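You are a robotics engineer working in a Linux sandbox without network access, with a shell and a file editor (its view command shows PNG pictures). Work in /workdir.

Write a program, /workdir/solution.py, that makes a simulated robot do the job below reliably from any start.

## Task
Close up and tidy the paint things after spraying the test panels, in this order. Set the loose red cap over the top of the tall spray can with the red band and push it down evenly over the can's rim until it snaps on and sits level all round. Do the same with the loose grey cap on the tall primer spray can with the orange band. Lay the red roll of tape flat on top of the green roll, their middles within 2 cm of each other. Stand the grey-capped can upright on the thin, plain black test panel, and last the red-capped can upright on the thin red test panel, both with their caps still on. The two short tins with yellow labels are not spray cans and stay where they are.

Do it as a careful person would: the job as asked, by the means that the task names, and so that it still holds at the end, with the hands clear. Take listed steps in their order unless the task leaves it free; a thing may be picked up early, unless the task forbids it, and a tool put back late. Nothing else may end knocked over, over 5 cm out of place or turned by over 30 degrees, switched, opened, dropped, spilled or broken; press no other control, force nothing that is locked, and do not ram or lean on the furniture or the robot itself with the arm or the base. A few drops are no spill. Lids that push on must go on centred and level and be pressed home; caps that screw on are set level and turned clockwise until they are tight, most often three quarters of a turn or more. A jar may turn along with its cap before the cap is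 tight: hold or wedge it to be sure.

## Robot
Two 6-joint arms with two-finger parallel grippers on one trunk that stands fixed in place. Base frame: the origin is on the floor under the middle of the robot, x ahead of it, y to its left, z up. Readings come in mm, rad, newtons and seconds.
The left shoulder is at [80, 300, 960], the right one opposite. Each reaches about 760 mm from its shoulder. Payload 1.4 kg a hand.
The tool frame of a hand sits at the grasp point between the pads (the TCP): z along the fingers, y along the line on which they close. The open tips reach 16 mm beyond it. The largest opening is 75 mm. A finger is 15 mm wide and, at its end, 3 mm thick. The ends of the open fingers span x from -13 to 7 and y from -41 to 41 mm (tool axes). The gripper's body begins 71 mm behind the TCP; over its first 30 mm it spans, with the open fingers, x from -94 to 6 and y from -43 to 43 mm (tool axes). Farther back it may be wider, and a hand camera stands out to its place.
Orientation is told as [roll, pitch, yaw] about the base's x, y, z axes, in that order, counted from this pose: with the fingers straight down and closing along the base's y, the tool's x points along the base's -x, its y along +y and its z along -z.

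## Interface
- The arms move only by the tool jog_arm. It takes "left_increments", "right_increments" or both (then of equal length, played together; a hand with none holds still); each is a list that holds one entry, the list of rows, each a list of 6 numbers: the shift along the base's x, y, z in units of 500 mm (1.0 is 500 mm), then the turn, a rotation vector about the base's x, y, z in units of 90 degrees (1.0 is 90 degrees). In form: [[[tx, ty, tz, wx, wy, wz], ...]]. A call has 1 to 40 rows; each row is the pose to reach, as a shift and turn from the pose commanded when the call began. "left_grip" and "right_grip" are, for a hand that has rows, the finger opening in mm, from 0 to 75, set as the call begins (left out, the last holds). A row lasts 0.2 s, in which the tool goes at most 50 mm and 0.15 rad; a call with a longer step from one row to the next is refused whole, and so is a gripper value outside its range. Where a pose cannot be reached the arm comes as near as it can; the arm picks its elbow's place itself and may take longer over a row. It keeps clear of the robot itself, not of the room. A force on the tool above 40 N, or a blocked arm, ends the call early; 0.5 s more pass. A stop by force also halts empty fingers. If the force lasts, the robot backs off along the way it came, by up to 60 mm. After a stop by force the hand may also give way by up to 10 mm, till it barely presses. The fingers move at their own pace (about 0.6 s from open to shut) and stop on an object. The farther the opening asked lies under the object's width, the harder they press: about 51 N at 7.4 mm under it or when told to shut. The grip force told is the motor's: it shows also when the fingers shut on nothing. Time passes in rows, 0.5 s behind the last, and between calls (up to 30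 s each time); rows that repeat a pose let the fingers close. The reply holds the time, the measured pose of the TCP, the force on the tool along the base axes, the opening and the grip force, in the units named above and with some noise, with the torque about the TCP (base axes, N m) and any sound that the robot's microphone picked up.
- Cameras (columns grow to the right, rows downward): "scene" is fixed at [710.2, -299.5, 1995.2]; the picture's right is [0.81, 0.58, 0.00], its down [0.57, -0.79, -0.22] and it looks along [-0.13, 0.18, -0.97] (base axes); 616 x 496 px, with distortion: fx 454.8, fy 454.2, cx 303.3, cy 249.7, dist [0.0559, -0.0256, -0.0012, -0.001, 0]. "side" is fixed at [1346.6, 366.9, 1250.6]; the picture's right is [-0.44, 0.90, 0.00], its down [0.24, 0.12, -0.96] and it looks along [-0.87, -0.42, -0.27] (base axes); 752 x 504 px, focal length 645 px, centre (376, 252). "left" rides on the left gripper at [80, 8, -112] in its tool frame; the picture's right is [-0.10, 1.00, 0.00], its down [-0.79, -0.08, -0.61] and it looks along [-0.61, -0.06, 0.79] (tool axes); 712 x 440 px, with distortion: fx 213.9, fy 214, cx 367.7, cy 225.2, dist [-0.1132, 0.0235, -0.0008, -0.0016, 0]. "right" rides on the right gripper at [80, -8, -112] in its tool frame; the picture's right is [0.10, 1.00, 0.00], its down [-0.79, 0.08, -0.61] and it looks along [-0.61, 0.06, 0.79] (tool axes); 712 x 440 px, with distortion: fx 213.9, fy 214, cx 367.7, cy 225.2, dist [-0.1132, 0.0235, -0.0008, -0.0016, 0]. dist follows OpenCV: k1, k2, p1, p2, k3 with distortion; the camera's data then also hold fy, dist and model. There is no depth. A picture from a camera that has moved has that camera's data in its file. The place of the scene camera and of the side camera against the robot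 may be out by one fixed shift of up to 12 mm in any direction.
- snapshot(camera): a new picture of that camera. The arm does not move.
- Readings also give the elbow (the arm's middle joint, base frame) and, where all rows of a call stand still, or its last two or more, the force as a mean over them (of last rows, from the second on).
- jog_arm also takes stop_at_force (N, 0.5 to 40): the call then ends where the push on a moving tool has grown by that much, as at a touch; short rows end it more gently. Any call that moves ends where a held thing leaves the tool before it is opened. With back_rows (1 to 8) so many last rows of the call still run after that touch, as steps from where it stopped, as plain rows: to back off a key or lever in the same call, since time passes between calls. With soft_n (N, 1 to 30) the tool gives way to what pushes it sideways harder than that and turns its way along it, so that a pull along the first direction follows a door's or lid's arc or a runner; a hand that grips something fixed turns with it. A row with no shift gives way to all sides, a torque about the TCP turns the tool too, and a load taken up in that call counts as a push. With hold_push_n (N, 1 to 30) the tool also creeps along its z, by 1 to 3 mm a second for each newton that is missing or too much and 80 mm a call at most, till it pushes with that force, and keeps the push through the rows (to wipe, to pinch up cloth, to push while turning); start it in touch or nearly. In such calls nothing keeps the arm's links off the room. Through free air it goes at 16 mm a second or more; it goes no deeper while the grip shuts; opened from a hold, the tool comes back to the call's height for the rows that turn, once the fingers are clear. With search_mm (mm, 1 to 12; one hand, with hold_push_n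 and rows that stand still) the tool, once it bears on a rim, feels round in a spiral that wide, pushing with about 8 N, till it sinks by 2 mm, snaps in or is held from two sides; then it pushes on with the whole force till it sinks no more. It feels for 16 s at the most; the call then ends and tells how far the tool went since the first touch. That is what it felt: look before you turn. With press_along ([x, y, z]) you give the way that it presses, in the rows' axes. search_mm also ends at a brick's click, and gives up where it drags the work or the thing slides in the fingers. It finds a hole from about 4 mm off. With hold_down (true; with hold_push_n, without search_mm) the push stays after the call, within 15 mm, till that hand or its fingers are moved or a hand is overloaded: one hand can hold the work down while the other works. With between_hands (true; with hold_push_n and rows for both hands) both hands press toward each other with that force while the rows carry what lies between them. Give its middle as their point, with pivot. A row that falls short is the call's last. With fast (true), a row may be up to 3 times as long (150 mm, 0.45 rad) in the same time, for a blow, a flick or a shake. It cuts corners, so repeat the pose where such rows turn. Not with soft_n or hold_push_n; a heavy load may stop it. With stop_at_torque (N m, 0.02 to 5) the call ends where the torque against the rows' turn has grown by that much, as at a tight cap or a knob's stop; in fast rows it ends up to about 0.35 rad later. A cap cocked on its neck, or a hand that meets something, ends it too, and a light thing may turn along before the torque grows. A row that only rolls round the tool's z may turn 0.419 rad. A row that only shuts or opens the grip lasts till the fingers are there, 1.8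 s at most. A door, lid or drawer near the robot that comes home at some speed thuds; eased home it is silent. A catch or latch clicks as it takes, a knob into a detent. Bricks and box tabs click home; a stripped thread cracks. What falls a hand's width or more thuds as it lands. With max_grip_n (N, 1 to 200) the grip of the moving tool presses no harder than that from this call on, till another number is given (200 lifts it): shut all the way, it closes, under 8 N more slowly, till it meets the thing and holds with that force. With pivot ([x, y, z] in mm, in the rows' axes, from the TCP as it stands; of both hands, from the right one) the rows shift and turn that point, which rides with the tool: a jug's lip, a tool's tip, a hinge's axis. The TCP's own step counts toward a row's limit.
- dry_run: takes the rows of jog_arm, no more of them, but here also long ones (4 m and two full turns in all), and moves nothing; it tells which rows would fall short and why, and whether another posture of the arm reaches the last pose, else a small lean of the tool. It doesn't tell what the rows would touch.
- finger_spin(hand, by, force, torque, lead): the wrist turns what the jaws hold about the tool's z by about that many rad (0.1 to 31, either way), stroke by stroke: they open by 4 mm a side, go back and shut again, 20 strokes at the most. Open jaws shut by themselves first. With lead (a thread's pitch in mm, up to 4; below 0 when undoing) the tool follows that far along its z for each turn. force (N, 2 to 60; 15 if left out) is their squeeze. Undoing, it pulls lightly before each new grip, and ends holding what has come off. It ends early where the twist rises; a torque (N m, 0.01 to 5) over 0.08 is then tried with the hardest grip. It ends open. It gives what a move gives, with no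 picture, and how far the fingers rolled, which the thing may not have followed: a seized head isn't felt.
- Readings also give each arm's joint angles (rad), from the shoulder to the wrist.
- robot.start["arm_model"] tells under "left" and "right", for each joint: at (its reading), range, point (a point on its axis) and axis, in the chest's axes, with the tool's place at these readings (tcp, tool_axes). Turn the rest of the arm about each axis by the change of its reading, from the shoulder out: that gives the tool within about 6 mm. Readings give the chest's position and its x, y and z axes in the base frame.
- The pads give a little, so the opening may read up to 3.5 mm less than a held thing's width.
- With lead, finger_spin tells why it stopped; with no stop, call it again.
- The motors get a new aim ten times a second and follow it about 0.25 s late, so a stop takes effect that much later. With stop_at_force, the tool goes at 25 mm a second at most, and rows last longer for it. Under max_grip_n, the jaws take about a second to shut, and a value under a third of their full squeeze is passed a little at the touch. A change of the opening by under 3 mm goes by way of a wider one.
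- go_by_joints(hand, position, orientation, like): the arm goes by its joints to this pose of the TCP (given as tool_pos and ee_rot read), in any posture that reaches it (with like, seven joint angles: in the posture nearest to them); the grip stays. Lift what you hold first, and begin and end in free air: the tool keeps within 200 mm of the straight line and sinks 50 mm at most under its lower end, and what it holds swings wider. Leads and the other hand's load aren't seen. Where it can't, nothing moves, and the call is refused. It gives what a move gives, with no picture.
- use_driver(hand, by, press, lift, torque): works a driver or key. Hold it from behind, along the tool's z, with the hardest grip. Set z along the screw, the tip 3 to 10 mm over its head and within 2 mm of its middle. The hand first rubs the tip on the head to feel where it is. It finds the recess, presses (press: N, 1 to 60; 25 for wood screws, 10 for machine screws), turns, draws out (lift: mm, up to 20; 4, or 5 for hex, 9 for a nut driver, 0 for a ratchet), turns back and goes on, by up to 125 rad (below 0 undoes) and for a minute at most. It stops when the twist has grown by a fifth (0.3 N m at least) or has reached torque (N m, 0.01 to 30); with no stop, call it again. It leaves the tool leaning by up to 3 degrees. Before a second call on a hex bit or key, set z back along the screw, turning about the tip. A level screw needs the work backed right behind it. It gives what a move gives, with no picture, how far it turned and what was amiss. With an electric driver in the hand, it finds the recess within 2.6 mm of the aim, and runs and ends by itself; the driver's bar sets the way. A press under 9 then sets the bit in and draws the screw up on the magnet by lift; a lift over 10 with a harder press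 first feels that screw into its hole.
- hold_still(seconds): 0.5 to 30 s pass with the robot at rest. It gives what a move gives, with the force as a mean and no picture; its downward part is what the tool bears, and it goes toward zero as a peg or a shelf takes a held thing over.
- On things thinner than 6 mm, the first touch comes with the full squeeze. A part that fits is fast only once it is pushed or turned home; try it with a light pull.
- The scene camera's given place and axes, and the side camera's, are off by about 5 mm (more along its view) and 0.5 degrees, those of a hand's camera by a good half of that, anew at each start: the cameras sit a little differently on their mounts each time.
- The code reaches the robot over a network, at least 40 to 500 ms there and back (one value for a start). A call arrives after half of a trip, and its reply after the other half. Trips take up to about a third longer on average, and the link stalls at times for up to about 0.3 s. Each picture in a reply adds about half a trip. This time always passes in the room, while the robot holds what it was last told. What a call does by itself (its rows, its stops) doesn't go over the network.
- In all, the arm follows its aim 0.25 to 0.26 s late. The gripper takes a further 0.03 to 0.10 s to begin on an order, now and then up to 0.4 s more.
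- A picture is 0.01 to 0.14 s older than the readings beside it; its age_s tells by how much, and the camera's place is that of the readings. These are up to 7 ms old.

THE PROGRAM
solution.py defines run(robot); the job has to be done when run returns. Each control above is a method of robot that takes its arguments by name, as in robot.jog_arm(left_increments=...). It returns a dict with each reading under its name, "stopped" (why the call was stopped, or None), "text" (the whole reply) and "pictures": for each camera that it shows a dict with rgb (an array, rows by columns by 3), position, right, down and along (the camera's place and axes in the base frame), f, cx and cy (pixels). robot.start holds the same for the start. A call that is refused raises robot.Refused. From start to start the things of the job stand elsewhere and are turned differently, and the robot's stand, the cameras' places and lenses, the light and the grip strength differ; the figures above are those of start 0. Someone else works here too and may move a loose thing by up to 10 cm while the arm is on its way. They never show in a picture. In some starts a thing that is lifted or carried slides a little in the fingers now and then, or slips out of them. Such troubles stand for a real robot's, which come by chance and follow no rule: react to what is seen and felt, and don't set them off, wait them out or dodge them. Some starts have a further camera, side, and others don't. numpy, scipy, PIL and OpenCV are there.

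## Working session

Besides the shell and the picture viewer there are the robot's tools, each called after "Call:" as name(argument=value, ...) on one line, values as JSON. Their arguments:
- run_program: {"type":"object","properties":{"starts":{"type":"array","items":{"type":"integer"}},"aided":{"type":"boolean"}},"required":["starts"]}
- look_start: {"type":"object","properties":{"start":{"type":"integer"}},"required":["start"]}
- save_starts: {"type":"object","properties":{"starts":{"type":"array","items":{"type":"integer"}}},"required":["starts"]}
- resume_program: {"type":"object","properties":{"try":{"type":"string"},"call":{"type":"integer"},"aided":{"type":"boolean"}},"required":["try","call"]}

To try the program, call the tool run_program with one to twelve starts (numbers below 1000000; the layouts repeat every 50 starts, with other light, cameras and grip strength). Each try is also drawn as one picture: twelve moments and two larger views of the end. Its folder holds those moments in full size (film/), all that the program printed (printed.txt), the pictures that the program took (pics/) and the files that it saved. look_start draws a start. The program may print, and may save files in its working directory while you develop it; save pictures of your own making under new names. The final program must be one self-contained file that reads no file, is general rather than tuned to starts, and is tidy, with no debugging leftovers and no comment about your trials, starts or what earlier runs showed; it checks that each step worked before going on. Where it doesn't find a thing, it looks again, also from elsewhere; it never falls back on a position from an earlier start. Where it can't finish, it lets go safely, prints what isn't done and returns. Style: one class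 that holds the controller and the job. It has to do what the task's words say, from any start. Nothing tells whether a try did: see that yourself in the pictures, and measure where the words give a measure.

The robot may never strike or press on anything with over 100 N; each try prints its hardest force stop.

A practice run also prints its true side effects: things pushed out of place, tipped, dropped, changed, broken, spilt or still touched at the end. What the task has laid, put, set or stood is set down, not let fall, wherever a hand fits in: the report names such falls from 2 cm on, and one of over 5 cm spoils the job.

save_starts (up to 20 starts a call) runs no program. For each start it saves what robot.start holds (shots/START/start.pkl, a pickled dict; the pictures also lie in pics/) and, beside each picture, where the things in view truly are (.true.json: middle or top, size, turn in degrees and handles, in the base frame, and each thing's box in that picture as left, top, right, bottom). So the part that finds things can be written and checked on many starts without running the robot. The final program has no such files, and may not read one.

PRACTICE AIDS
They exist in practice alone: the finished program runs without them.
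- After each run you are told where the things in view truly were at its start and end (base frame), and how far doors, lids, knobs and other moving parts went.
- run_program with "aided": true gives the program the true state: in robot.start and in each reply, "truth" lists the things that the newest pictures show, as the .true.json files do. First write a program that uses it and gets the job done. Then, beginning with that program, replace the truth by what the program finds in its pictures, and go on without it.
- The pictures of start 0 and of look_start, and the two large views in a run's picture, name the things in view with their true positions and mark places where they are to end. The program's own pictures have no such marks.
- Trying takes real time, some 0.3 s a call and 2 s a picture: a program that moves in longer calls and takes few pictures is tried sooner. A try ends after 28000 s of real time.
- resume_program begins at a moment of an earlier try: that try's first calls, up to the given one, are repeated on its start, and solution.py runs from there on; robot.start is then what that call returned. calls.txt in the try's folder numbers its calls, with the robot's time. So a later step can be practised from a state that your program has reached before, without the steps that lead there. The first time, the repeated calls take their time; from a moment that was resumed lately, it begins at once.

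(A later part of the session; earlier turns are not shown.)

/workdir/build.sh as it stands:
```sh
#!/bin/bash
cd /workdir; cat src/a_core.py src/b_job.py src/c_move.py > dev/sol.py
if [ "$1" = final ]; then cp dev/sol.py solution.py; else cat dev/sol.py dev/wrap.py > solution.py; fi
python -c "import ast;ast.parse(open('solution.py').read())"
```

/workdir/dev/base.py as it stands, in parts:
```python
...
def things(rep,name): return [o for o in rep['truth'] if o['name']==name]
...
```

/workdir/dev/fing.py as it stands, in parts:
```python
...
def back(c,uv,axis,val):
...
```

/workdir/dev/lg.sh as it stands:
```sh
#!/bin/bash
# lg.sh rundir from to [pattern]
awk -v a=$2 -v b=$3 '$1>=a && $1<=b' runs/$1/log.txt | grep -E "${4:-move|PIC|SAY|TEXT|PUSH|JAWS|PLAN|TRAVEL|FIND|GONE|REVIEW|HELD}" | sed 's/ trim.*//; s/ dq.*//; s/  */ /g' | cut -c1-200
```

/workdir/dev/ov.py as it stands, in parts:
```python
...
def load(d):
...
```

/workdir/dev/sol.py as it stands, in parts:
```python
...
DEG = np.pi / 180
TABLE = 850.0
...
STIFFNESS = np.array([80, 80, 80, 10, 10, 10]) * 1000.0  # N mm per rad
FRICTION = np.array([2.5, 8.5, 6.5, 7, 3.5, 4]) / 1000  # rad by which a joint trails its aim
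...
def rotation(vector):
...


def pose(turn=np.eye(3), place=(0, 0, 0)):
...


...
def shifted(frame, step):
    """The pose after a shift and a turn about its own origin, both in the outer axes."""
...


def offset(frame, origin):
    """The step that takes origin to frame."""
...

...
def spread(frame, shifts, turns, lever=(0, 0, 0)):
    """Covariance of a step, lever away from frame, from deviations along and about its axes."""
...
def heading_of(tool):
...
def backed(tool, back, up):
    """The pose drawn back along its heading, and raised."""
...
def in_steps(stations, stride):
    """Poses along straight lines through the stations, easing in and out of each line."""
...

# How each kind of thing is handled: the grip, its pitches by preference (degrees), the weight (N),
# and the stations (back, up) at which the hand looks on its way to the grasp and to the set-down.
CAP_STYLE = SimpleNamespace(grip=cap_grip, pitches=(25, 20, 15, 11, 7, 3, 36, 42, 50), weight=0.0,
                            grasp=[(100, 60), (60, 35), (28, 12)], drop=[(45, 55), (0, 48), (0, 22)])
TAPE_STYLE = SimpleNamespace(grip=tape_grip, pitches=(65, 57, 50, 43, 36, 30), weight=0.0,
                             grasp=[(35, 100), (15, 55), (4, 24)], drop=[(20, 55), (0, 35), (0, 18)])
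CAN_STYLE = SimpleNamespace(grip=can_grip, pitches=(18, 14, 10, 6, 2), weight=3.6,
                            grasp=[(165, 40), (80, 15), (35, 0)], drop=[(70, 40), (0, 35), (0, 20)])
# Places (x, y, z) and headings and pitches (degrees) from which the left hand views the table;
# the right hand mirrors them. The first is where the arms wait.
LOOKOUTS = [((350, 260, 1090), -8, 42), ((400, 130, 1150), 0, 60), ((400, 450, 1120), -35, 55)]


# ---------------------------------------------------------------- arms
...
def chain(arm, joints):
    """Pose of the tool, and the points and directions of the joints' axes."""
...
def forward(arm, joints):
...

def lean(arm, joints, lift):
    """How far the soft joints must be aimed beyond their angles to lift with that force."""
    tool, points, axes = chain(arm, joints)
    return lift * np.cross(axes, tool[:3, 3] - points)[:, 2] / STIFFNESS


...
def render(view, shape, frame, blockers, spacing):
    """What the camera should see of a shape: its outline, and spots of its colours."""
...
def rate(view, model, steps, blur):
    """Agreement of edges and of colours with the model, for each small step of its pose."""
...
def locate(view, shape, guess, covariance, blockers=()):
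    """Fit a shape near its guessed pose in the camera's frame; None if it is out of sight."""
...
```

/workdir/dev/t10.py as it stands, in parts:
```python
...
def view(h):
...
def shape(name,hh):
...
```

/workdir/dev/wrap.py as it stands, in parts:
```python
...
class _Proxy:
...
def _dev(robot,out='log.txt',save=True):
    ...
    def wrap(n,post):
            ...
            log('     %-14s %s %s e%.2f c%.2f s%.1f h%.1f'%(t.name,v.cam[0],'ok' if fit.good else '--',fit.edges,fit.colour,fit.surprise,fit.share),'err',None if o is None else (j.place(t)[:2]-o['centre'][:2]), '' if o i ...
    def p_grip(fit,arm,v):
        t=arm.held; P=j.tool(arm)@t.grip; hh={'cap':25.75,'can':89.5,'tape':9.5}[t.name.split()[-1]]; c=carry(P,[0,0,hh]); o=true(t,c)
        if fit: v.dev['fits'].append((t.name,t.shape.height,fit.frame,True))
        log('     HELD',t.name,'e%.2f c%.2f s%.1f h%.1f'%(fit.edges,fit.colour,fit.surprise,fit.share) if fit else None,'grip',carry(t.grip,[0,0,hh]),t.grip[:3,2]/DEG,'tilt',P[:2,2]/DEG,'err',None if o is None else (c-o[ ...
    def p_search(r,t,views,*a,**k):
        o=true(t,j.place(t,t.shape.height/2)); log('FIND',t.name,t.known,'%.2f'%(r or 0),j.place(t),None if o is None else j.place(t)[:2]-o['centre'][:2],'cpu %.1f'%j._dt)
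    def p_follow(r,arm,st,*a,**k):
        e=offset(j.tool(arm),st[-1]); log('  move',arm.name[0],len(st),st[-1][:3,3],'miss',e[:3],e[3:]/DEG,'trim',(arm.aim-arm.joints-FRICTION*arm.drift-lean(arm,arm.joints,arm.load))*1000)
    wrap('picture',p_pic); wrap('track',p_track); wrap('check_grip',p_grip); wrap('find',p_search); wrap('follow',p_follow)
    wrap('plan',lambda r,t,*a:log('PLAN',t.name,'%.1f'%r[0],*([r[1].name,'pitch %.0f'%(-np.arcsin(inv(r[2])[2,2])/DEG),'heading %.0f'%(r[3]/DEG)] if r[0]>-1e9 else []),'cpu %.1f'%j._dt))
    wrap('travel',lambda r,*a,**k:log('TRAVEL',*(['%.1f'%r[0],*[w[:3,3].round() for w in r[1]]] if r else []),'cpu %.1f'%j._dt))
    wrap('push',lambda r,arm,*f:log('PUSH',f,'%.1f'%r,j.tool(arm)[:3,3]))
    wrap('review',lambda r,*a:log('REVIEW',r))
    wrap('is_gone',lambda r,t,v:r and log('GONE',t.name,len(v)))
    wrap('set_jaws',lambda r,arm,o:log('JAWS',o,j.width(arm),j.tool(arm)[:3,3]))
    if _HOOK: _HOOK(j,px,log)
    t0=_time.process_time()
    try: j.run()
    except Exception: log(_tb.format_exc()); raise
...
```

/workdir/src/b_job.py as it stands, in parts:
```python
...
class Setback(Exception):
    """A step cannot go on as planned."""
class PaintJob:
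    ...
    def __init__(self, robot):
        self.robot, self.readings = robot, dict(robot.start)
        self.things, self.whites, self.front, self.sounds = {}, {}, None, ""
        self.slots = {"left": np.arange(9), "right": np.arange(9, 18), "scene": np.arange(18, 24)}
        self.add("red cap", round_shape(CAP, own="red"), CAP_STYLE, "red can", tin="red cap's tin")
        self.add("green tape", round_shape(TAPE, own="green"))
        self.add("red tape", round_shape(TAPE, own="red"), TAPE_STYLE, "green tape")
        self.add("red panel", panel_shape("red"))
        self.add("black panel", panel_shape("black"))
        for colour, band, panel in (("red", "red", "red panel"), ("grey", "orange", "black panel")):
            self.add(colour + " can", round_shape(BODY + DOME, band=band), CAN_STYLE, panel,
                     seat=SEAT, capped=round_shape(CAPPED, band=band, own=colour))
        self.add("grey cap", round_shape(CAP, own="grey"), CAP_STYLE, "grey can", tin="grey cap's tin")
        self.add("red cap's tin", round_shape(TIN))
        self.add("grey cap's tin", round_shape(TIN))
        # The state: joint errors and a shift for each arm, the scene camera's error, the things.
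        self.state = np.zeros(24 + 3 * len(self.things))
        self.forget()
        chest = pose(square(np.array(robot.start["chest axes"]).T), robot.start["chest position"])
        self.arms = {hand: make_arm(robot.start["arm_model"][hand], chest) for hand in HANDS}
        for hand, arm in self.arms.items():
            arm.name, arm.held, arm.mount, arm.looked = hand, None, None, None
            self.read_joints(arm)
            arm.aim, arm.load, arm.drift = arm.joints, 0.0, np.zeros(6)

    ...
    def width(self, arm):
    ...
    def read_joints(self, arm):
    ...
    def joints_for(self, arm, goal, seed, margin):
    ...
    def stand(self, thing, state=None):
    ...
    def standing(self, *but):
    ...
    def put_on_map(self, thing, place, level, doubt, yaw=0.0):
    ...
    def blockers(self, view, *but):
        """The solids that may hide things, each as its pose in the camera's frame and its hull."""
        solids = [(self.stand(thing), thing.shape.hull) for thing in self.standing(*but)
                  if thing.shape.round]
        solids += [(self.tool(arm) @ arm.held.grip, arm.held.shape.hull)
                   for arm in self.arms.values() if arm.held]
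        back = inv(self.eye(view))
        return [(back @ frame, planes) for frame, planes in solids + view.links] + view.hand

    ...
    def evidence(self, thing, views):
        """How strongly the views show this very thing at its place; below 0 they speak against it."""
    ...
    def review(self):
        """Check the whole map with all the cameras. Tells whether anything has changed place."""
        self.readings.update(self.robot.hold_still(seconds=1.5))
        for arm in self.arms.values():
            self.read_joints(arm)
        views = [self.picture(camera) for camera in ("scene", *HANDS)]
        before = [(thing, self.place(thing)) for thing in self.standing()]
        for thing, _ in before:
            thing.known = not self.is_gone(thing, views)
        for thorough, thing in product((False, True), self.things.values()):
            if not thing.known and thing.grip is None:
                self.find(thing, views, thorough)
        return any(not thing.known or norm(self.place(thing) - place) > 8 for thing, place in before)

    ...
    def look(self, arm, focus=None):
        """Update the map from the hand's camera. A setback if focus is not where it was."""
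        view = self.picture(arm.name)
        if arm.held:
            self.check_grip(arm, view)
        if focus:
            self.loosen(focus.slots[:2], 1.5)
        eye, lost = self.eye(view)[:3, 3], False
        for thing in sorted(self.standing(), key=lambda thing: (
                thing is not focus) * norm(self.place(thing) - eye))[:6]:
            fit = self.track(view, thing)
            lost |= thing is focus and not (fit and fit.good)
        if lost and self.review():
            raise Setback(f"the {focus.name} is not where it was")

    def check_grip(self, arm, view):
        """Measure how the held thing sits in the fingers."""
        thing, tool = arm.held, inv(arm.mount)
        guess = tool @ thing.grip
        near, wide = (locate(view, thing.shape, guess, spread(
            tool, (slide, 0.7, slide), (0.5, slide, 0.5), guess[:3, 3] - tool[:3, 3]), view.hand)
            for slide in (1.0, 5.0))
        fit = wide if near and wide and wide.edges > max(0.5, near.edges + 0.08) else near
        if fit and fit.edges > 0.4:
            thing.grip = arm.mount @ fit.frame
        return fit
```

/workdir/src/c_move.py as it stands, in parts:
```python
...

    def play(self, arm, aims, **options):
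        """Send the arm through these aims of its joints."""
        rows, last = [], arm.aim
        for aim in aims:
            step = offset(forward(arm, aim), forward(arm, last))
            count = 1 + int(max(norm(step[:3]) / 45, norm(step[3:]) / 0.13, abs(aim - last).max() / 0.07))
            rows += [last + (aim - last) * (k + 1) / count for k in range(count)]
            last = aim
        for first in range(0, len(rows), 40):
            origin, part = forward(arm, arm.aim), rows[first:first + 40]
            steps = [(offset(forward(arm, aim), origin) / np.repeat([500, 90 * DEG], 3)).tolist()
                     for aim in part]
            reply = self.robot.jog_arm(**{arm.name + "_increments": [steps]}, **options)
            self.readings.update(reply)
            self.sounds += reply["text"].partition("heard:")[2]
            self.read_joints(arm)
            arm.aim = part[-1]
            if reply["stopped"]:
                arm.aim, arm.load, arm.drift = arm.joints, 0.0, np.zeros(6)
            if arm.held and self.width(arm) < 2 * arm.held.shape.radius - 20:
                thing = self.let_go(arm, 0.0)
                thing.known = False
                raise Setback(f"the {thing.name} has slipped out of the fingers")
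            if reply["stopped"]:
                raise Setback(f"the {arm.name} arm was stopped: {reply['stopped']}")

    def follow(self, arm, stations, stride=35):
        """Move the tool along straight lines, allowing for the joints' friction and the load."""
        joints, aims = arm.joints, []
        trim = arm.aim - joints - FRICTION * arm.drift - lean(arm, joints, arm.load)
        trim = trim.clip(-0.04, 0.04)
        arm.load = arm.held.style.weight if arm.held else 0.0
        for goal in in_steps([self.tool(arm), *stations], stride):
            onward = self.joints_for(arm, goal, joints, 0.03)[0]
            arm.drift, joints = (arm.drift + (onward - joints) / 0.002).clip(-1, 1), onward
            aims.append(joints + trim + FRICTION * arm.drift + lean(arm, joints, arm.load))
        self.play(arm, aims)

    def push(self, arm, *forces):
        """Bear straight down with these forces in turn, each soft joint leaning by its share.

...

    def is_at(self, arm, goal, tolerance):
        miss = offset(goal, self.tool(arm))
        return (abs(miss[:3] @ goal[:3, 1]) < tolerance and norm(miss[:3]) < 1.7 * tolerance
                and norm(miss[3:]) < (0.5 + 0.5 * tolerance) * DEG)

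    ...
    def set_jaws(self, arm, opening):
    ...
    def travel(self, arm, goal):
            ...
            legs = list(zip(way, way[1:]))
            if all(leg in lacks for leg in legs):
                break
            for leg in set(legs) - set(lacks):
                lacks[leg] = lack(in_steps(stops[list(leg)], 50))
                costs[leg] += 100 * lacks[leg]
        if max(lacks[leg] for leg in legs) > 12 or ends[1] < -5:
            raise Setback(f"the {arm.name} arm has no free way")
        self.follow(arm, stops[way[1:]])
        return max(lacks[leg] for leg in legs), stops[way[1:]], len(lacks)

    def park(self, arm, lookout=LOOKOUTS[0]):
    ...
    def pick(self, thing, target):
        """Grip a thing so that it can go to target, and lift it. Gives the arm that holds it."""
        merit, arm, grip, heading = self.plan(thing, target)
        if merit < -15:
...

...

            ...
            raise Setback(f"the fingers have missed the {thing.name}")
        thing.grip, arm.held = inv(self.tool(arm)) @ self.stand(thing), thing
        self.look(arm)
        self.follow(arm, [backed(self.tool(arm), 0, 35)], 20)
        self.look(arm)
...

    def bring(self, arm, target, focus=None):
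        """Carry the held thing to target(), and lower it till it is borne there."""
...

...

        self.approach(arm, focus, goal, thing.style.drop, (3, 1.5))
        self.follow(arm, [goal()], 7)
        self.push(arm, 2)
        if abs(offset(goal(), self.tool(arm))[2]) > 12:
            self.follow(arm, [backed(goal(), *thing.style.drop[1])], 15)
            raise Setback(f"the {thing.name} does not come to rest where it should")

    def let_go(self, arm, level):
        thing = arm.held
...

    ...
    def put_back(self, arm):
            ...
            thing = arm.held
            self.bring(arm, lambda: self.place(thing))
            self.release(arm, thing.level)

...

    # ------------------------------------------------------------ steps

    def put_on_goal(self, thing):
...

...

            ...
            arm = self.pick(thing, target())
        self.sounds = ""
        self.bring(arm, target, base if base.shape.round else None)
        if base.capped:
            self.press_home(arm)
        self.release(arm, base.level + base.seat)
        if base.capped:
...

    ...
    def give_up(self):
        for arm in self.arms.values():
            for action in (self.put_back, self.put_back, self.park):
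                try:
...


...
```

View /workdir/view/a.png

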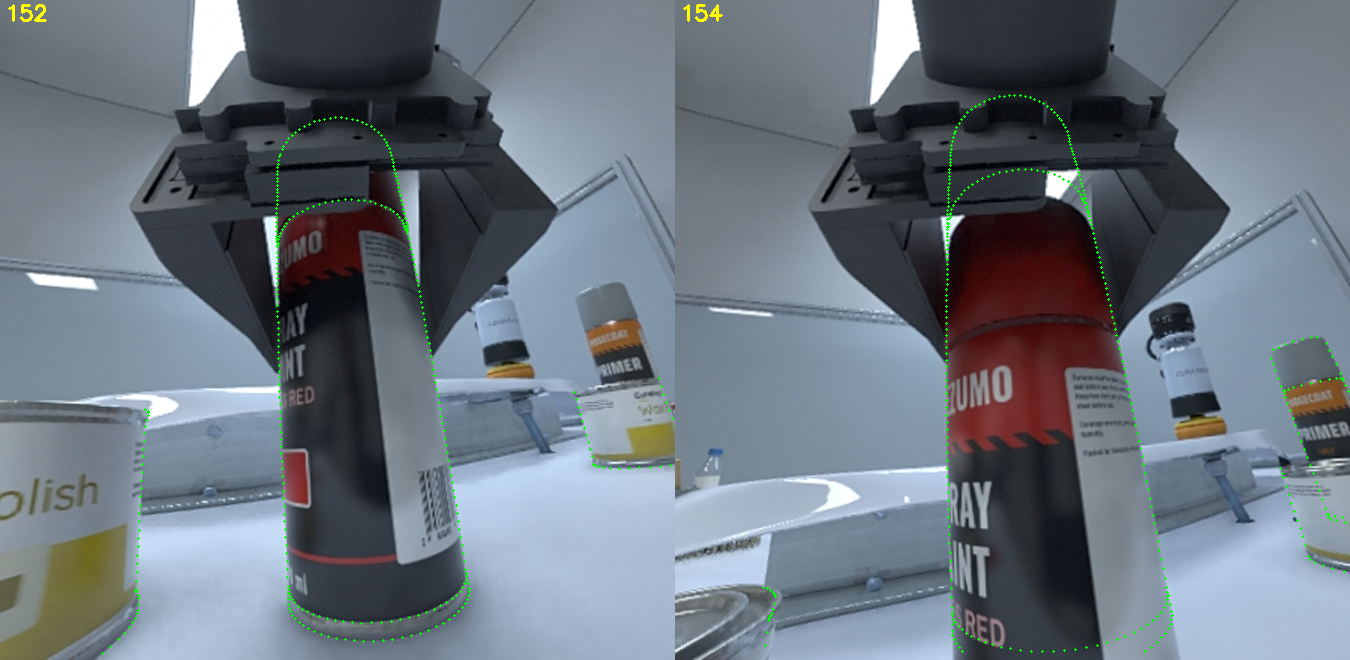

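```bash
cd /workdir && cp -r src src_v2 && python - <<'E'
import re
def sub(f,a,b,n=1):
    s=open(f).read(); assert s.count(a)>=1,(f,a); assert n!=1 or s.count(a)==1,(f,a,s.count(a)); open(f,'w').write(s.replace(a,b))
A,B,C='src/a_core.py','src/b_job.py','src/c_move.py'
sub(A,'''# How each kind of thing is handled: the grip, its pitches by preference (degrees), the weight (N),
# and the stations (back, up) at which the hand looks on its way to the grasp and to the set-down.
CAP_STYLE = SimpleNamespace(grip=cap_grip, pitches=(25, 20, 15, 11, 7, 3, 36, 42, 50), weight=0.0,
                            grasp=[(100, 60), (60, 35), (28, 12)], drop=[(45, 55), (0, 48), (0, 22)])
TAPE_STYLE = SimpleNamespace(grip=tape_grip, pitches=(65, 57, 50, 43, 36, 30), weight=0.0,
                             grasp=[(35, 100), (15, 55), (4, 24)], drop=[(20, 55), (0, 35), (0, 18)])
CAN_STYLE = SimpleNamespace(grip=can_grip, pitches=(18, 14, 10, 6, 2), weight=3.6,
                            grasp=[(165, 40), (80, 15), (35, 0)], drop=[(70, 40), (0, 35), (0, 20)])
''','''# How each kind of thing is handled: the grip, its pitches by preference (degrees), the weight (N),
# the stations (back, up) at which the hand looks on its way to the grasp and to the set-down,
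# and how closely it must be lined up there.
CAP_STYLE = SimpleNamespace(
    grip=cap_grip, pitches=(25, 20, 15, 11, 7, 3, 36, 42, 50), weight=0.0,
    grasp=[(100, 60), (60, 35), (28, 12)], drop=[(45, 55), (0, 48), (0, 22)], tolerance=1.5)
TAPE_STYLE = SimpleNamespace(
    grip=tape_grip, pitches=(65, 57, 50, 43, 36, 30), weight=0.0,
    grasp=[(35, 100), (15, 55), (4, 24)], drop=[(20, 55), (0, 35), (0, 18)], tolerance=2.0)
CAN_STYLE = SimpleNamespace(
    grip=can_grip, pitches=(18, 14, 10, 6, 2), weight=3.6,
    grasp=[(165, 40), (80, 15), (35, 0)], drop=[(70, 40), (0, 35), (0, 20)], tolerance=3.0)
''')
sub(A,'''def lean(arm, joints, lift):
    """How far the soft joints must be aimed beyond their angles to lift with that force."""
    tool, points, axes = chain(arm, joints)
    return lift * np.cross(axes, tool[:3, 3] - points)[:, 2] / STIFFNESS
''','''def aim_for(arm, joints, lift):
    """The pose to command so that the soft joints come to these angles, lifting with that force."""
    tool, points, axes = chain(arm, joints)
    lean = lift * np.cross(axes, tool[:3, 3] - points)[:, 2] / STIFFNESS
    return forward(arm, joints + lean + FRICTION * arm.drift)
''')
sub(B,"arm.aim, arm.load, arm.drift = arm.joints, 0.0, np.zeros(6)","arm.aim, arm.load, arm.drift = forward(arm, arm.joints), 0.0, np.zeros(6)")
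sub(B,'''        before = [(thing, self.place(thing)) for thing in self.standing()]
''','''        for view in views[1:]:
            self.check_grip(view)
        before = [(thing, self.place(thing)) for thing in self.standing()]
''')
sub(B,'''        if arm.held:
            self.check_grip(arm, view)
''','''        self.check_grip(view)
''')
s=open(B).read(); i=s.index('    def check_grip')
s=s[:i]+'''    def check_grip(self, view):
        """Measure how a held thing sits in the fingers. It counts as turned only on clear evidence."""
        thing, tool = view.arm.held, inv(view.arm.mount)
        if thing is None:
            return
        guess, needed, blockers = tool @ thing.grip, 0.4, self.blockers(view, thing)
        for slide, turn, lead in ((2.5, 0.1, 0.14), (5, 5, 0.03), (12, 15, 0)):
            doubt = spread(tool, (slide, 0.7, slide), (0.4, turn, 0.4), guess[:3, 3] - tool[:3, 3])
            fit = locate(view, thing.shape, guess, doubt, blockers)
            if fit and fit.edges > needed:
                thing.grip = view.arm.mount @ fit.frame
            needed = max(needed, 0.5, fit.edges + lead if fit else 0)
'''
open(B,'w').write(s)
sub(B,"for arm in self.arms.values() if arm.held]","for arm in self.arms.values() if arm.held and all(arm.held is not one for one in but)]")
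s=open(C).read(); i=s.index('    def play'); k=s.index('    def is_at')
s=s[:i]+'''    def play(self, arm, aims, **options):
        """Command these poses in turn."""
        rows = []
        for last, aim in zip([arm.aim, *aims], aims):
            step = offset(aim, last)
            count = 1 + int(max(norm(step[:3]) / 45, norm(step[3:]) / 0.13))
            rows += [shifted(last, step * (k + 1) / count) for k in range(count)]
        for first in range(0, len(rows), 40):
            part = rows[first:first + 40]
            steps = [(offset(aim, arm.aim) / np.repeat([500, 90 * DEG], 3)).tolist() for aim in part]
            reply = self.robot.jog_arm(**{arm.name + "_increments": [steps]}, **options)
            self.readings.update(reply)
            self.sounds += reply["text"].partition("heard:")[2]
            self.read_joints(arm)
            arm.aim, why = part[-1], None
            if arm.held and self.width(arm) < 2 * arm.held.shape.radius - 20:
                thing = self.let_go(arm)
                thing.known, why = False, f"the {thing.name} has slipped out of the fingers"
            if reply["stopped"]:
                arm.load, arm.drift = arm.held.style.weight if arm.held else 0.0, np.zeros(6)
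                arm.aim = aim_for(arm, arm.joints, arm.load)
            if why or reply["stopped"]:
                raise Setback(why or f"the {arm.name} arm {reply['stopped']}")

    def follow(self, arm, stations, stride=35):
        """Move the tool along straight lines, allowing for the joints' friction and the load."""
        joints, aims = arm.joints, []
        trim = offset(arm.aim, aim_for(arm, joints, arm.load))
        trim /= max(1, norm(trim[:3]) / 35, norm(trim[3:]) / 0.06)
        arm.load = arm.held.style.weight if arm.held else 0.0
        for goal in in_steps([self.tool(arm), *stations], stride):
            step = self.joints_for(arm, goal, joints, 0.03)[0] - joints
            arm.drift, count = (arm.drift + step / 0.002).clip(-1, 1), 1 + int(abs(step).max() / 0.07)
            for _ in range(count):
                joints = joints + step / count
                aims.append(shifted(aim_for(arm, joints, arm.load), trim))
        self.play(arm, aims)
        if arm.load and (self.tool(arm) @ arm.held.grip)[2, 3] > TABLE + 18 and self.burden(arm) < 0.4:
            raise Setback(f"the {self.release(arm).name} has slid down in the fingers")

    def burden(self, arm):
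        """What share of its load the hand bears, judged by how far the soft joints let it nod."""
        empty = aim_for(arm, arm.joints, 0.0)
        nod = offset(aim_for(arm, arm.joints, arm.load), empty)[3:]
        return offset(arm.aim, empty)[3:] @ nod / (nod @ nod)

    def push(self, arm, *forces):
        """Bear straight down with these forces in turn. Gives how far the tool has sunk."""
        height = self.tool(arm)[2, 3]
        ramp = [push for start, end in zip((-arm.load, *forces), forces)
                for push in np.linspace(start, end, 3 + int(abs(end - start) / 1.8))]
        arm.load, arm.drift = -forces[-1], np.zeros(6)
        self.play(arm, [aim_for(arm, arm.joints, -push) for push in ramp])
        return height - self.tool(arm)[2, 3]

'''+s[k:]
open(C,'w').write(s)
sub(C,'''        self.follow(arm, stops[way[1:]])
        return max(lacks[leg] for leg in legs), stops[way[1:]], len(lacks)
''','''        if not (arm.held and arm.held.style.weight):
            return self.follow(arm, stops[way[1:]])
        for begin, end in zip(stops[way], stops[way[1:]]):  # in stages, so that a slip is soon felt
            step = offset(end, begin)
            for share in np.linspace(0, 1, 2 + int(norm(step[:3]) / 90))[1:]:
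                self.follow(arm, [shifted(begin, step * share)], 25)
''')
sub(C,'''        thing.grip, arm.held = inv(self.tool(arm)) @ self.stand(thing), thing
        self.look(arm)
''','''        miss = offset(inv(self.tool(arm)) @ goal() @ grip, grip)
        thing.grip, arm.held = shifted(grip, miss * [1, 0, 1, 0, 1, 0]), thing  # the jaws square it
''')
sub(C,"thing.style.drop, (3, 1.5))","thing.style.drop, (2 * thing.style.tolerance, thing.style.tolerance))")
sub(C,'''        if abs(offset(goal(), self.tool(arm))[2]) > 12:
''','''        if abs(offset(goal(), self.tool(arm))[2]) > 12 + 8 * thing.style.weight:
''')
s=open(C).read(); i=s.index('    def let_go'); k=s.index('    # ------------------------------------------------------------ steps')
s=s[:i]+'''    def level_under(self, place):
        """Height above the table of what would bear a thing that is put down at this place."""
        return max([0.0] + [thing.level + thing.seat for thing in self.standing()
                            if norm((self.place(thing) - place)[:2]) < thing.shape.radius])

    def let_go(self, arm):
        thing, place = arm.held, (self.tool(arm) @ arm.held.grip)[:3, 3]
        self.put_on_map(thing, place, self.level_under(place), 3)
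        thing.grip = arm.held = None
        return thing

    def release(self, arm):
        """Take the pressure off, open the fingers and draw them back. Gives what they held."""
        self.push(arm, 0)
        thing = self.let_go(arm)
        self.set_jaws(arm, 75)
        self.follow(arm, [backed(self.tool(arm), *station) for station in thing.style.grasp[:0:-1]], 25)
        return thing

    def put_back(self, arm):
        if arm.held:
            thing = arm.held
            self.bring(arm, lambda: self.place(thing))
            self.release(arm)

    def put_down(self, arm):
        """Lower a held thing onto whatever lies under it."""
        if arm.held:
            foot = (self.tool(arm) @ arm.held.grip)[:3, 3]
            self.follow(arm, [backed(self.tool(arm), 0, TABLE + self.level_under(foot) - foot[2])], 10)
            self.push(arm, 2)
            self.release(arm)

    def reseat(self, arm):
        """Open the fingers for a moment, so that the cap settles level on the can, and grip anew."""
        self.set_jaws(arm, 72)
        self.set_jaws(arm, 0)
        can, tool = self.things[arm.held.goal], self.tool(arm)
        arm.held.grip = inv(tool) @ pose(rotation([0, 0, heading_of(tool)]), self.place(can, can.seat + 3))

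    def press_home(self, arm):
        """Press the held cap down until it snaps, and try it with a pull too light to lift the can."""
        self.sounds = ""
        for force in (18, 18, 25):
            self.push(arm, force, 0)
            if "snap" in self.sounds:
                break
            self.reseat(arm)
        if self.push(arm, -2.6) < -8:
            self.follow(arm, [backed(self.tool(arm), 0, 25)], 15)
            raise Setback(f"the {arm.held.name} has not snapped on")

'''+s[k:]
open(C,'w').write(s)
sub(C,'''        self.sounds = ""
        self.bring(''','''        self.bring(''')
sub(C,"self.release(arm, base.level + base.seat)","self.release(arm)")
sub(C,"(self.put_back, self.put_back, self.park)","(self.put_back, self.put_down, self.park)")
W='dev/wrap.py'
sub(W,'''    def p_grip(fit,arm,v):
        t=arm.held; P=''','''    def p_grip(_,v):
        arm=v.arm; t=arm.held
        if t is None: return
        fr=inv(arm.mount)@t.grip; m=render(v,t.shape,fr,j.blockers(v,t),2.5); fit=m and SimpleNamespace(frame=fr,edges=rate(v,m,np.zeros((1,6)),1.0)[0][0],colour=rate(v,m,np.zeros((1,6)),1.0)[1][0],surprise=0,share=m.share)
        P=''')
sub(W,"'trim',(arm.aim-arm.joints-FRICTION*arm.drift-lean(arm,arm.joints,arm.load))*1000)","'bur %.2f'%j.burden(arm) if arm.load else '','trim',offset(arm.aim,aim_for(arm,arm.joints,arm.load))*[1,1,1,1000,1000,1000])")
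sub(W,"*(['%.1f'%r[0],*[w[:3,3].round() for w in r[1]]] if r else []),","")
E
./build.sh; grep -n "lean\b" dev/sol.py
```

```text
204:    lean = lift * np.cross(axes, tool[:3, 3] - points)[:, 2] / STIFFNESS
205:    return forward(arm, joints + lean + FRICTION * arm.drift)
```

```bash
cd /workdir && cat > dev/h_tilt.py <<'E'

def _HOOK(j,px,log):
    pick,cg=j.pick,j.check_grip
    def p(t,*a):
        arm=pick(t,*a)
        if t.name.endswith('cap'): t.grip=pose(rotation([0,(7 if t.name[0]=='r' else -7)*DEG,0]))@t.grip
        return arm
    j.pick=p
    sp=spread
    def c(v):
        t=v.arm.held
        if t and t.name.endswith('cap'):
            g=t.grip; cg(v); t.grip=pose(g[:3,:3],t.grip[:3,3]) if norm(offset(t.grip,g)[3:])<0.02 else g
        else: cg(v)
    j.check_grip=c
    td=j.to_do; j.to_do=lambda:[t for t in td() if t.name.endswith('cap')]
E
cat dev/sol.py dev/wrap.py dev/h_tilt.py > solution.py
```

```text
(no output)
```

Call:
run_program(starts=[11,1,4], aided=true)

```text
start 11: the program ran to its end; ended at 189 s after 79 calls; force stops 0; side effects: none; picture: runs/020_start11/film.png
truly, at the start (base frame, mm): spray can middle [631.0, 115.0, 939.0], turned -86.0 degrees; spray can middle [641.0, -4.0, 939.0], turned 52.0 degrees; insulating tape middle [481.0, -442.0, 859.0], turned -112.0 degrees; insulating tape middle [477.0, -247.0, 859.0], turned 132.0 degrees; paint test panel middle [594.0, -360.0, 852.0], turned -92.0 degrees; paint test panel middle [574.0, 393.0, 852.0], turned 90.0 degrees; small wax polish tin middle [620.0, 250.0, 886.0], turned -90.0 degrees; lid middle [620.0, 250.0, 948.0], turned -90.0 degrees; small wax polish tin middle [620.0, -170.0, 886.0], turned -90.0 degrees; lid middle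 [620.0, -170.0, 948.0], turned -90.0 degrees; calibration tile middle [720.0, 440.0, 854.0], turned -88.0 degrees; read button middle [735.0, 542.0, 919.0], slid to -0.0 (shut 0.0, open 3.0); gloss meter middle [735.0, 570.0, 883.0], turned -90.0 degrees; orange polishing pad middle [826.0, -296.0, 969.0], turned -90.0 degrees; yellow backing plate middle [826.0, -296.0, 985.0], turned to 0.0 degrees (shut 0.0, open 360.0)
truly, at the end (base frame, mm): spray can middle [631.0, 115.0, 939.0], turned -86.0 degrees; spray can middle [641.0, -4.0, 939.0], turned 52.0 degrees; insulating tape middle [481.0, -442.0, 859.0], turned -112.0 degrees; insulating tape middle [477.0, -247.0, 859.0], turned 132.0 degrees; paint test panel middle [594.0, -360.0, 852.0], turned -92.0 degrees; paint test panel middle [574.0, 393.0, 852.0], turned 90.0 degrees; lid middle [631.0, 115.0, 1023.0], turned -100.0 degrees; small wax polish tin middle [620.0, 250.0, 886.0], turned -90.0 degrees; small wax polish tin middle [620.0, -170.0, 886.0], turned -90.0 degrees; lid middle [641.0, -4.0, 1023.0], turned -75.0 degrees
truly, parts that move: read button slides from 0 (shut) to 3 (open) mm: -0 at the start, -0 to -0 on the way, -0 at the end; yellow backing plate turns from 0 (shut) to 360 (open) degrees: 0 at the start, 0 to 0 on the way, 0 at the end; clear button slides from 0 (shut) to 3 (open) mm: -0 at the start, -0 to -0 on the way, -0 at the end; speed dial turns from 0 (shut) to 100 (open) degrees: 50 at the start, 50 to 50 on the way, 50 at the end; polisher switch slides from 0 (shut) to 10 (open) mm: -0 at the start, -0 to -0 on the way, -0 at the end
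188 Both cans are capped and on their panels; the tapes are stacked.

start 1: the program ran to its end; ended at 179 s after 73 calls; force stops 0; side effects: none; picture: runs/020_start1/film.png
truly, at the start (base frame, mm): spray can middle [645.0, 77.0, 939.0], turned 166.0 degrees; spray can middle [536.0, -41.0, 939.0], turned 149.0 degrees; insulating tape middle [606.0, -368.0, 859.0], turned -24.0 degrees; insulating tape middle [452.0, -180.0, 859.0], turned -180.0 degrees; paint test panel middle [657.0, -519.0, 852.0], turned 40.0 degrees; paint test panel middle [595.0, 325.0, 852.0], turned -85.0 degrees; small wax polish tin middle [620.0, -220.0, 886.0], turned -90.0 degrees; small wax polish tin middle [620.0, 200.0, 886.0], turned -90.0 degrees; lid middle [620.0, -220.0, 948.0], turned -90.0 degrees; lid middle [620.0, 200.0, 948.0], turned -90.0 degrees; calibration tile middle [720.0, 390.0, 854.0], turned -88.0 degrees; read button middle [735.0, 492.0, 919.0], slid to -0.0 (shut 0.0, open 3.0); gloss meter middle [735.0, 520.0, 883.0], turned -90.0 degrees; orange polishing pad middle [826.0, -346.0, 969.0], turned -90.0 degrees; yellow backing plate middle [826.0, -346.0, 985.0], turned to 0.0 degrees (shut 0.0, open 360.0)
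truly, at the end (base frame, mm): spray can middle [645.0, 77.0, 939.0], turned 167.0 degrees; spray can middle [536.0, -41.0, 939.0], turned 149.0 degrees; insulating tape middle [606.0, -368.0, 859.0], turned -24.0 degrees; insulating tape middle [452.0, -180.0, 859.0], turned -180.0 degrees; paint test panel middle [657.0, -519.0, 852.0], turned 40.0 degrees; paint test panel middle [595.0, 325.0, 852.0], turned -85.0 degrees; lid middle [536.0, -41.0, 1023.0], turned -71.0 degrees; small wax polish tin middle [620.0, -220.0, 886.0], turned -90.0 degrees; small wax polish tin middle [620.0, 200.0, 886.0], turned -90.0 degrees; lid middle [645.0, 77.0, 1023.0], turned -102.0 degrees
truly, parts that move: read button slides from 0 (shut) to 3 (open) mm: -0 at the start, -0 to -0 on the way, -0 at the end; yellow backing plate turns from 0 (shut) to 360 (open) degrees: 0 at the start, 0 to 0 on the way, 0 at the end; clear button slides from 0 (shut) to 3 (open) mm: -0 at the start, -0 to -0 on the way, -0 at the end; emergency stop slides from 0 (shut) to 6 (open) mm: 0 at the start, 0 to 0 on the way, 0 at the end; speed dial turns from 0 (shut) to 100 (open) degrees: 50 at the start, 50 to 50 on the way, 50 at the end
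178 Both cans are capped and on their panels; the tapes are stacked.

start 4: the program ran to its end; ended at 313 s after 120 calls; force stops 0; side effects: none; picture: runs/020_start4/film.png
truly, at the start (base frame, mm): spray can middle [534.0, 54.0, 939.0], turned -62.0 degrees; spray can middle [643.0, -104.0, 939.0], turned 149.0 degrees; insulating tape middle [535.0, -386.0, 859.0], turned -171.0 degrees; insulating tape middle [465.0, -174.0, 859.0], turned 129.0 degrees; paint test panel middle [640.0, -389.0, 852.0], turned -172.0 degrees; paint test panel middle [562.0, 410.0, 852.0], turned -80.0 degrees; small wax polish tin middle [620.0, -220.0, 886.0], turned -90.0 degrees; small wax polish tin middle [620.0, 200.0, 886.0], turned -90.0 degrees; lid middle [620.0, -220.0, 948.0], turned -90.0 degrees; lid middle [620.0, 200.0, 948.0], turned -90.0 degrees; calibration tile middle [720.0, 390.0, 854.0], turned -88.0 degrees; read button middle [735.0, 492.0, 919.0], slid to -0.0 (shut 0.0, open 3.0); gloss meter middle [735.0, 520.0, 883.0], turned -90.0 degrees; orange polishing pad middle [826.0, -346.0, 969.0], turned -90.0 degrees; yellow backing plate middle [826.0, -346.0, 985.0], turned to 0.0 degrees (shut 0.0, open 360.0)
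truly, at the end (base frame, mm): spray can middle [535.0, 54.0, 939.0], turned -62.0 degrees; spray can middle [643.0, -105.0, 939.0], turned 152.0 degrees; insulating tape middle [535.0, -386.0, 859.0], turned -171.0 degrees; insulating tape middle [465.0, -174.0, 859.0], turned 129.0 degrees; paint test panel middle [640.0, -389.0, 852.0], turned -172.0 degrees; paint test panel middle [562.0, 410.0, 852.0], turned -80.0 degrees; lid middle [535.0, 54.0, 1023.0], turned -107.0 degrees; small wax polish tin middle [620.0, 200.0, 886.0], turned -90.0 degrees; lid middle [643.0, -105.0, 1023.0], turned -88.0 degrees; small wax polish tin middle [620.0, -220.0, 886.0], turned -90.0 degrees
truly, parts that move: read button slides from 0 (shut) to 3 (open) mm: -0 at the start, -0 to -0 on the way, -0 at the end; yellow backing plate turns from 0 (shut) to 360 (open) degrees: 0 at the start, 0 to 0 on the way, 0 at the end; clear button slides from 0 (shut) to 3 (open) mm: -0 at the start, -0 to -0 on the way, -0 at the end; speed dial turns from 0 (shut) to 100 (open) degrees: 50 at the start, 50 to 50 on the way, 50 at the end
226 Setback: the grey cap has not snapped on.
310 Both cans are capped and on their panels; the tapes are stacked.
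```

```bash
cd /workdir && cat > dev/caps.py <<'E'
import sys,pickle
for d in sys.argv[1:]:
    calls,fr=pickle.load(open(d+'/log.pkl','rb')); L=open(d+'/log.txt').read().split('\n'); s=''
    for i,l in enumerate(L):
        w=l.split()
        if 'HELD' in l and ' cap' in l: last=l[l.index('err'):].replace('array','').replace(' ','')
        if 'PUSH (2,)' in l: s+='\n  '+last+' '
        if 'PUSH' in l: s+=' '+l[l.index('PUSH')+5:l.index('[')].replace(' ','')+'z%.0f'%float(l.split()[-1][:-1] or l.split()[-2])+('SNAP' if 'snap' in calls[int(w[0])][2]['text'] else '')
        if 'JAWS 72' in l: s+=' RESEAT'
        if 'PLAN red tape' in l: break
    print(d,s)
E
python dev/caps.py runs/020*
```

```text
runs/020_start1 
  err(([-1.,4.,1.]),7)  (2,)2.3z1029 (18,0)-1.2z1030 RESEAT (18,0)1.4z1026SNAP (-2.6,)-1.7z1028 (0,)1.3z1027
  err(([4.4,2.,0.5]),8)  (2,)0.5z1029 (18,0)-1.0z1030 RESEAT (18,0)1.2z1028SNAP (-2.6,)-0.8z1029 (0,)0.8z1028
runs/020_start11 
  err(([4.1,7.,0.8]),6)  (2,)1.0z1032 (18,0)0.2z1032 RESEAT (18,0)0.7z1031SNAP (-2.6,)-0.8z1032 (0,)1.6z1030
  err(([-3.7,1.7,-0.3]),7)  (2,)1.9z1027 (18,0)-1.3z1028 RESEAT (18,0)1.5z1026SNAP (-2.6,)-1.6z1027 (0,)0.9z1026
runs/020_start4 
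  err(([-6.8,2.8,0.2]),3)  (2,)1.3z1030 (18,0)-1.0z1031 RESEAT (18,0)1.2z1030SNAP (-2.6,)-1.3z1031 (0,)1.3z1030
  err(([1.7,10.6,2.8]),8)  (2,)1.4z1028 (18,0)-0.8z1029 RESEAT (18,0)0.2z1029 RESEAT (25,0)-0.3z1030 RESEAT (-2.6,)-9.3z1039
  err(([-0.8,10.,1.2]),11)  (2,)1.6z1031 (18,0)1.0z1030 RESEAT (18,0)-0.1z1029 RESEAT (25,0)1.4z1026SNAP (-2.6,)-1.1z1027 (0,)1.2z1026
```

```bash
cd /workdir && dev/lg.sh 020_start4 62 112 'HELD|PUSH|JAWS|SAY|grey can|TEXT|PIC r' | cut -c1-170
```

```text
 62 172 PIC right tool [ 638.1 -100.2 1041.5] pitch 32.0
 62 172 HELD grey cap e0.54 c0.39 s0.0 h0.8 grip [-2.4 0.7 3. ] [-48.8 -0.1 -30. ] tilt [0.5 0.1] err (array([1.5, 9.7, 2.9]), 8)
 62 172 grey can r ok e0.64 c0.95 s0.6 h0.5 err [-0.4 7.6] 
 67 180 PIC right tool [ 640. -99.2 1048.7] pitch 31.2
 67 180 HELD grey cap e0.54 c0.47 s0.0 h0.8 grip [-2.6 0.8 3.1] [-48.8 -0.2 -30. ] tilt [-0.2 -0.4] err (array([2.6, 9.8, 3.4]), 7)
 67 180 grey can r ok e0.61 c0.95 s0.7 h0.5 err [0.1 7.9] 
 70 185 PIC right tool [ 639.5 -99. 1042.5] pitch 31.9
 70 185 HELD grey cap e0.51 c0.40 s0.0 h0.8 grip [-2.1 0.5 2.9] [-48.8 -0.1 -30. ] tilt [0.4 0. ] err (array([ 1.7, 10.6, 2.8]), 8)
 70 185 grey can r ok e0.65 c0.95 s0.8 h0.5 err [0.2 8.5] 
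 72 191 PUSH (2,) 1.4 [ 644.4 -96.1 1028.2]
 73 197 PUSH (18, 0) -0.8 [ 645.4 -96.1 1029.1]
 74 199 JAWS 72 72.2 [ 645.4 -96. 1029.1]
 75 201 JAWS 0 64.3 [ 645.4 -96.2 1029.4]
 76 207 PUSH (18, 0) 0.2 [ 644.7 -95.1 1029.2]
 77 209 JAWS 72 71.9 [ 644.6 -95.3 1029. ]
 78 211 JAWS 0 64.1 [ 644.2 -95.3 1029.4]
 79 219 PUSH (25, 0) -0.3 [ 644.9 -96.9 1029.7]
 80 221 JAWS 72 71.9 [ 644.6 -95.9 1029.4]
 81 223 JAWS 0 64.0 [ 644.6 -96. 1029.4]
 82 225 PUSH (-2.6,) -9.3 [ 648.7 -93.2 1038.7]
 83 227 SAY Setback: the grey cap has not snapped on.
 87 229 PIC right tool [ 644.3 -96.3 1051.9] pitch 30.1
 87 229 HELD grey cap e0.57 c0.40 s0.0 h0.7 grip [-1. -0.1 10.9] [-54. 0.3 -19.2] tilt [9.9 3.4] err (array([0.8, 9.9, 0.2]), 10)
 87 229 grey can l ok e0.57 c0.91 s2.2 h0.5 err [-2.6 7. ] 
 87 229 grey can r ok e0.60 c0.95 s1.5 h0.4 err [-1.8 7. ] 
 89 237 grey can s ok e0.70 c0.50 s1.5 h0.6 err [-0.4 5.6] 
 90 237 PIC right tool [ 604.9 -112.3 1081.5] pitch 29.4
 90 237 HELD grey cap e0.44 c0.42 s0.0 h0.9 grip [ 2.6 1.3 -0.5] [-49.7 0.1 -28.5] tilt [-0.3 -0.4] err (array([-12.2, 4.4, 1.5]), 10)
 90 237 grey can r ok e0.62 c0.95 s0.7 h0.6 err [-0.7 5.9] 
 93 245 PIC right tool [ 643.8 -98.6 1073.2] pitch 30.1
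 93 245 HELD grey cap e0.57 c0.38 s0.0 h0.8 grip [-0.5 -0.1 8.6] [-50.5 0.4 -27.1] tilt [1.8 0.7] err (array([0. , 7.9, 3.3]), 11)
 93 245 grey can r ok e0.58 c0.95 s0.7 h0.5 err [-0.6 6.6] 
 98 254 PIC right tool [ 644.4 -97.7 1046.9] pitch 29.7
 98 254 HELD grey cap e0.55 c0.45 s0.0 h0.8 grip [-0.8 -0.2 8.7] [-50.2 0.2 -27.5] tilt [0.9 0.2] err (array([-2. , 9.8, 0.3]), 10)
 98 254 grey can r ok e0.65 c0.95 s1.3 h0.4 err [-0.7 8.5] 
101 258 PIC right tool [ 635. -99.6 1049.4] pitch 30.1
101 258 HELD grey cap e0.49 c0.28 s0.0 h0.8 grip [-1.5 -0.3 9. ] [-49.7 0.3 -28.5] tilt [0.3 0.1] err (array([-0.8, 10. , 1.2]), 11)
101 258 grey can r ok e0.61 c0.95 s0.9 h0.5 err [-0.4 9.1] 
103 265 PUSH (2,) 1.6 [ 638. -98.5 1031.2]
104 271 PUSH (18, 0) 1.0 [ 641.4 -97.8 1030.2]
105 273 JAWS 72 72.0 [ 641. -98.7 1029.1]
106 275 JAWS 0 63.7 [ 640.7 -98.5 1028.8]
107 281 PUSH (18, 0) -0.1 [ 640.6 -98.8 1029. ]
108 283 JAWS 72 71.9 [ 640.2 -98.4 1027.6]
109 285 JAWS 0 64.6 [ 640.3 -98.1 1027.6]
110 292 TEXT ['heard: snap']
110 292 PUSH (25, 0) 1.4 [ 639.9 -96.7 1026.2]
111 294 PUSH (-2.6,) -1.1 [ 640.2 -96.7 1027.4]
112 296 PUSH (0,) 1.2 [ 639.6 -96.7 1026.1]
```

```bash
cd /workdir && sed -i 's/if self.push(arm, -2.6) < -8:/if self.push(arm, -2.6) < -5:/' src/c_move.py && ./build.sh
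```

```text
(no output)
```

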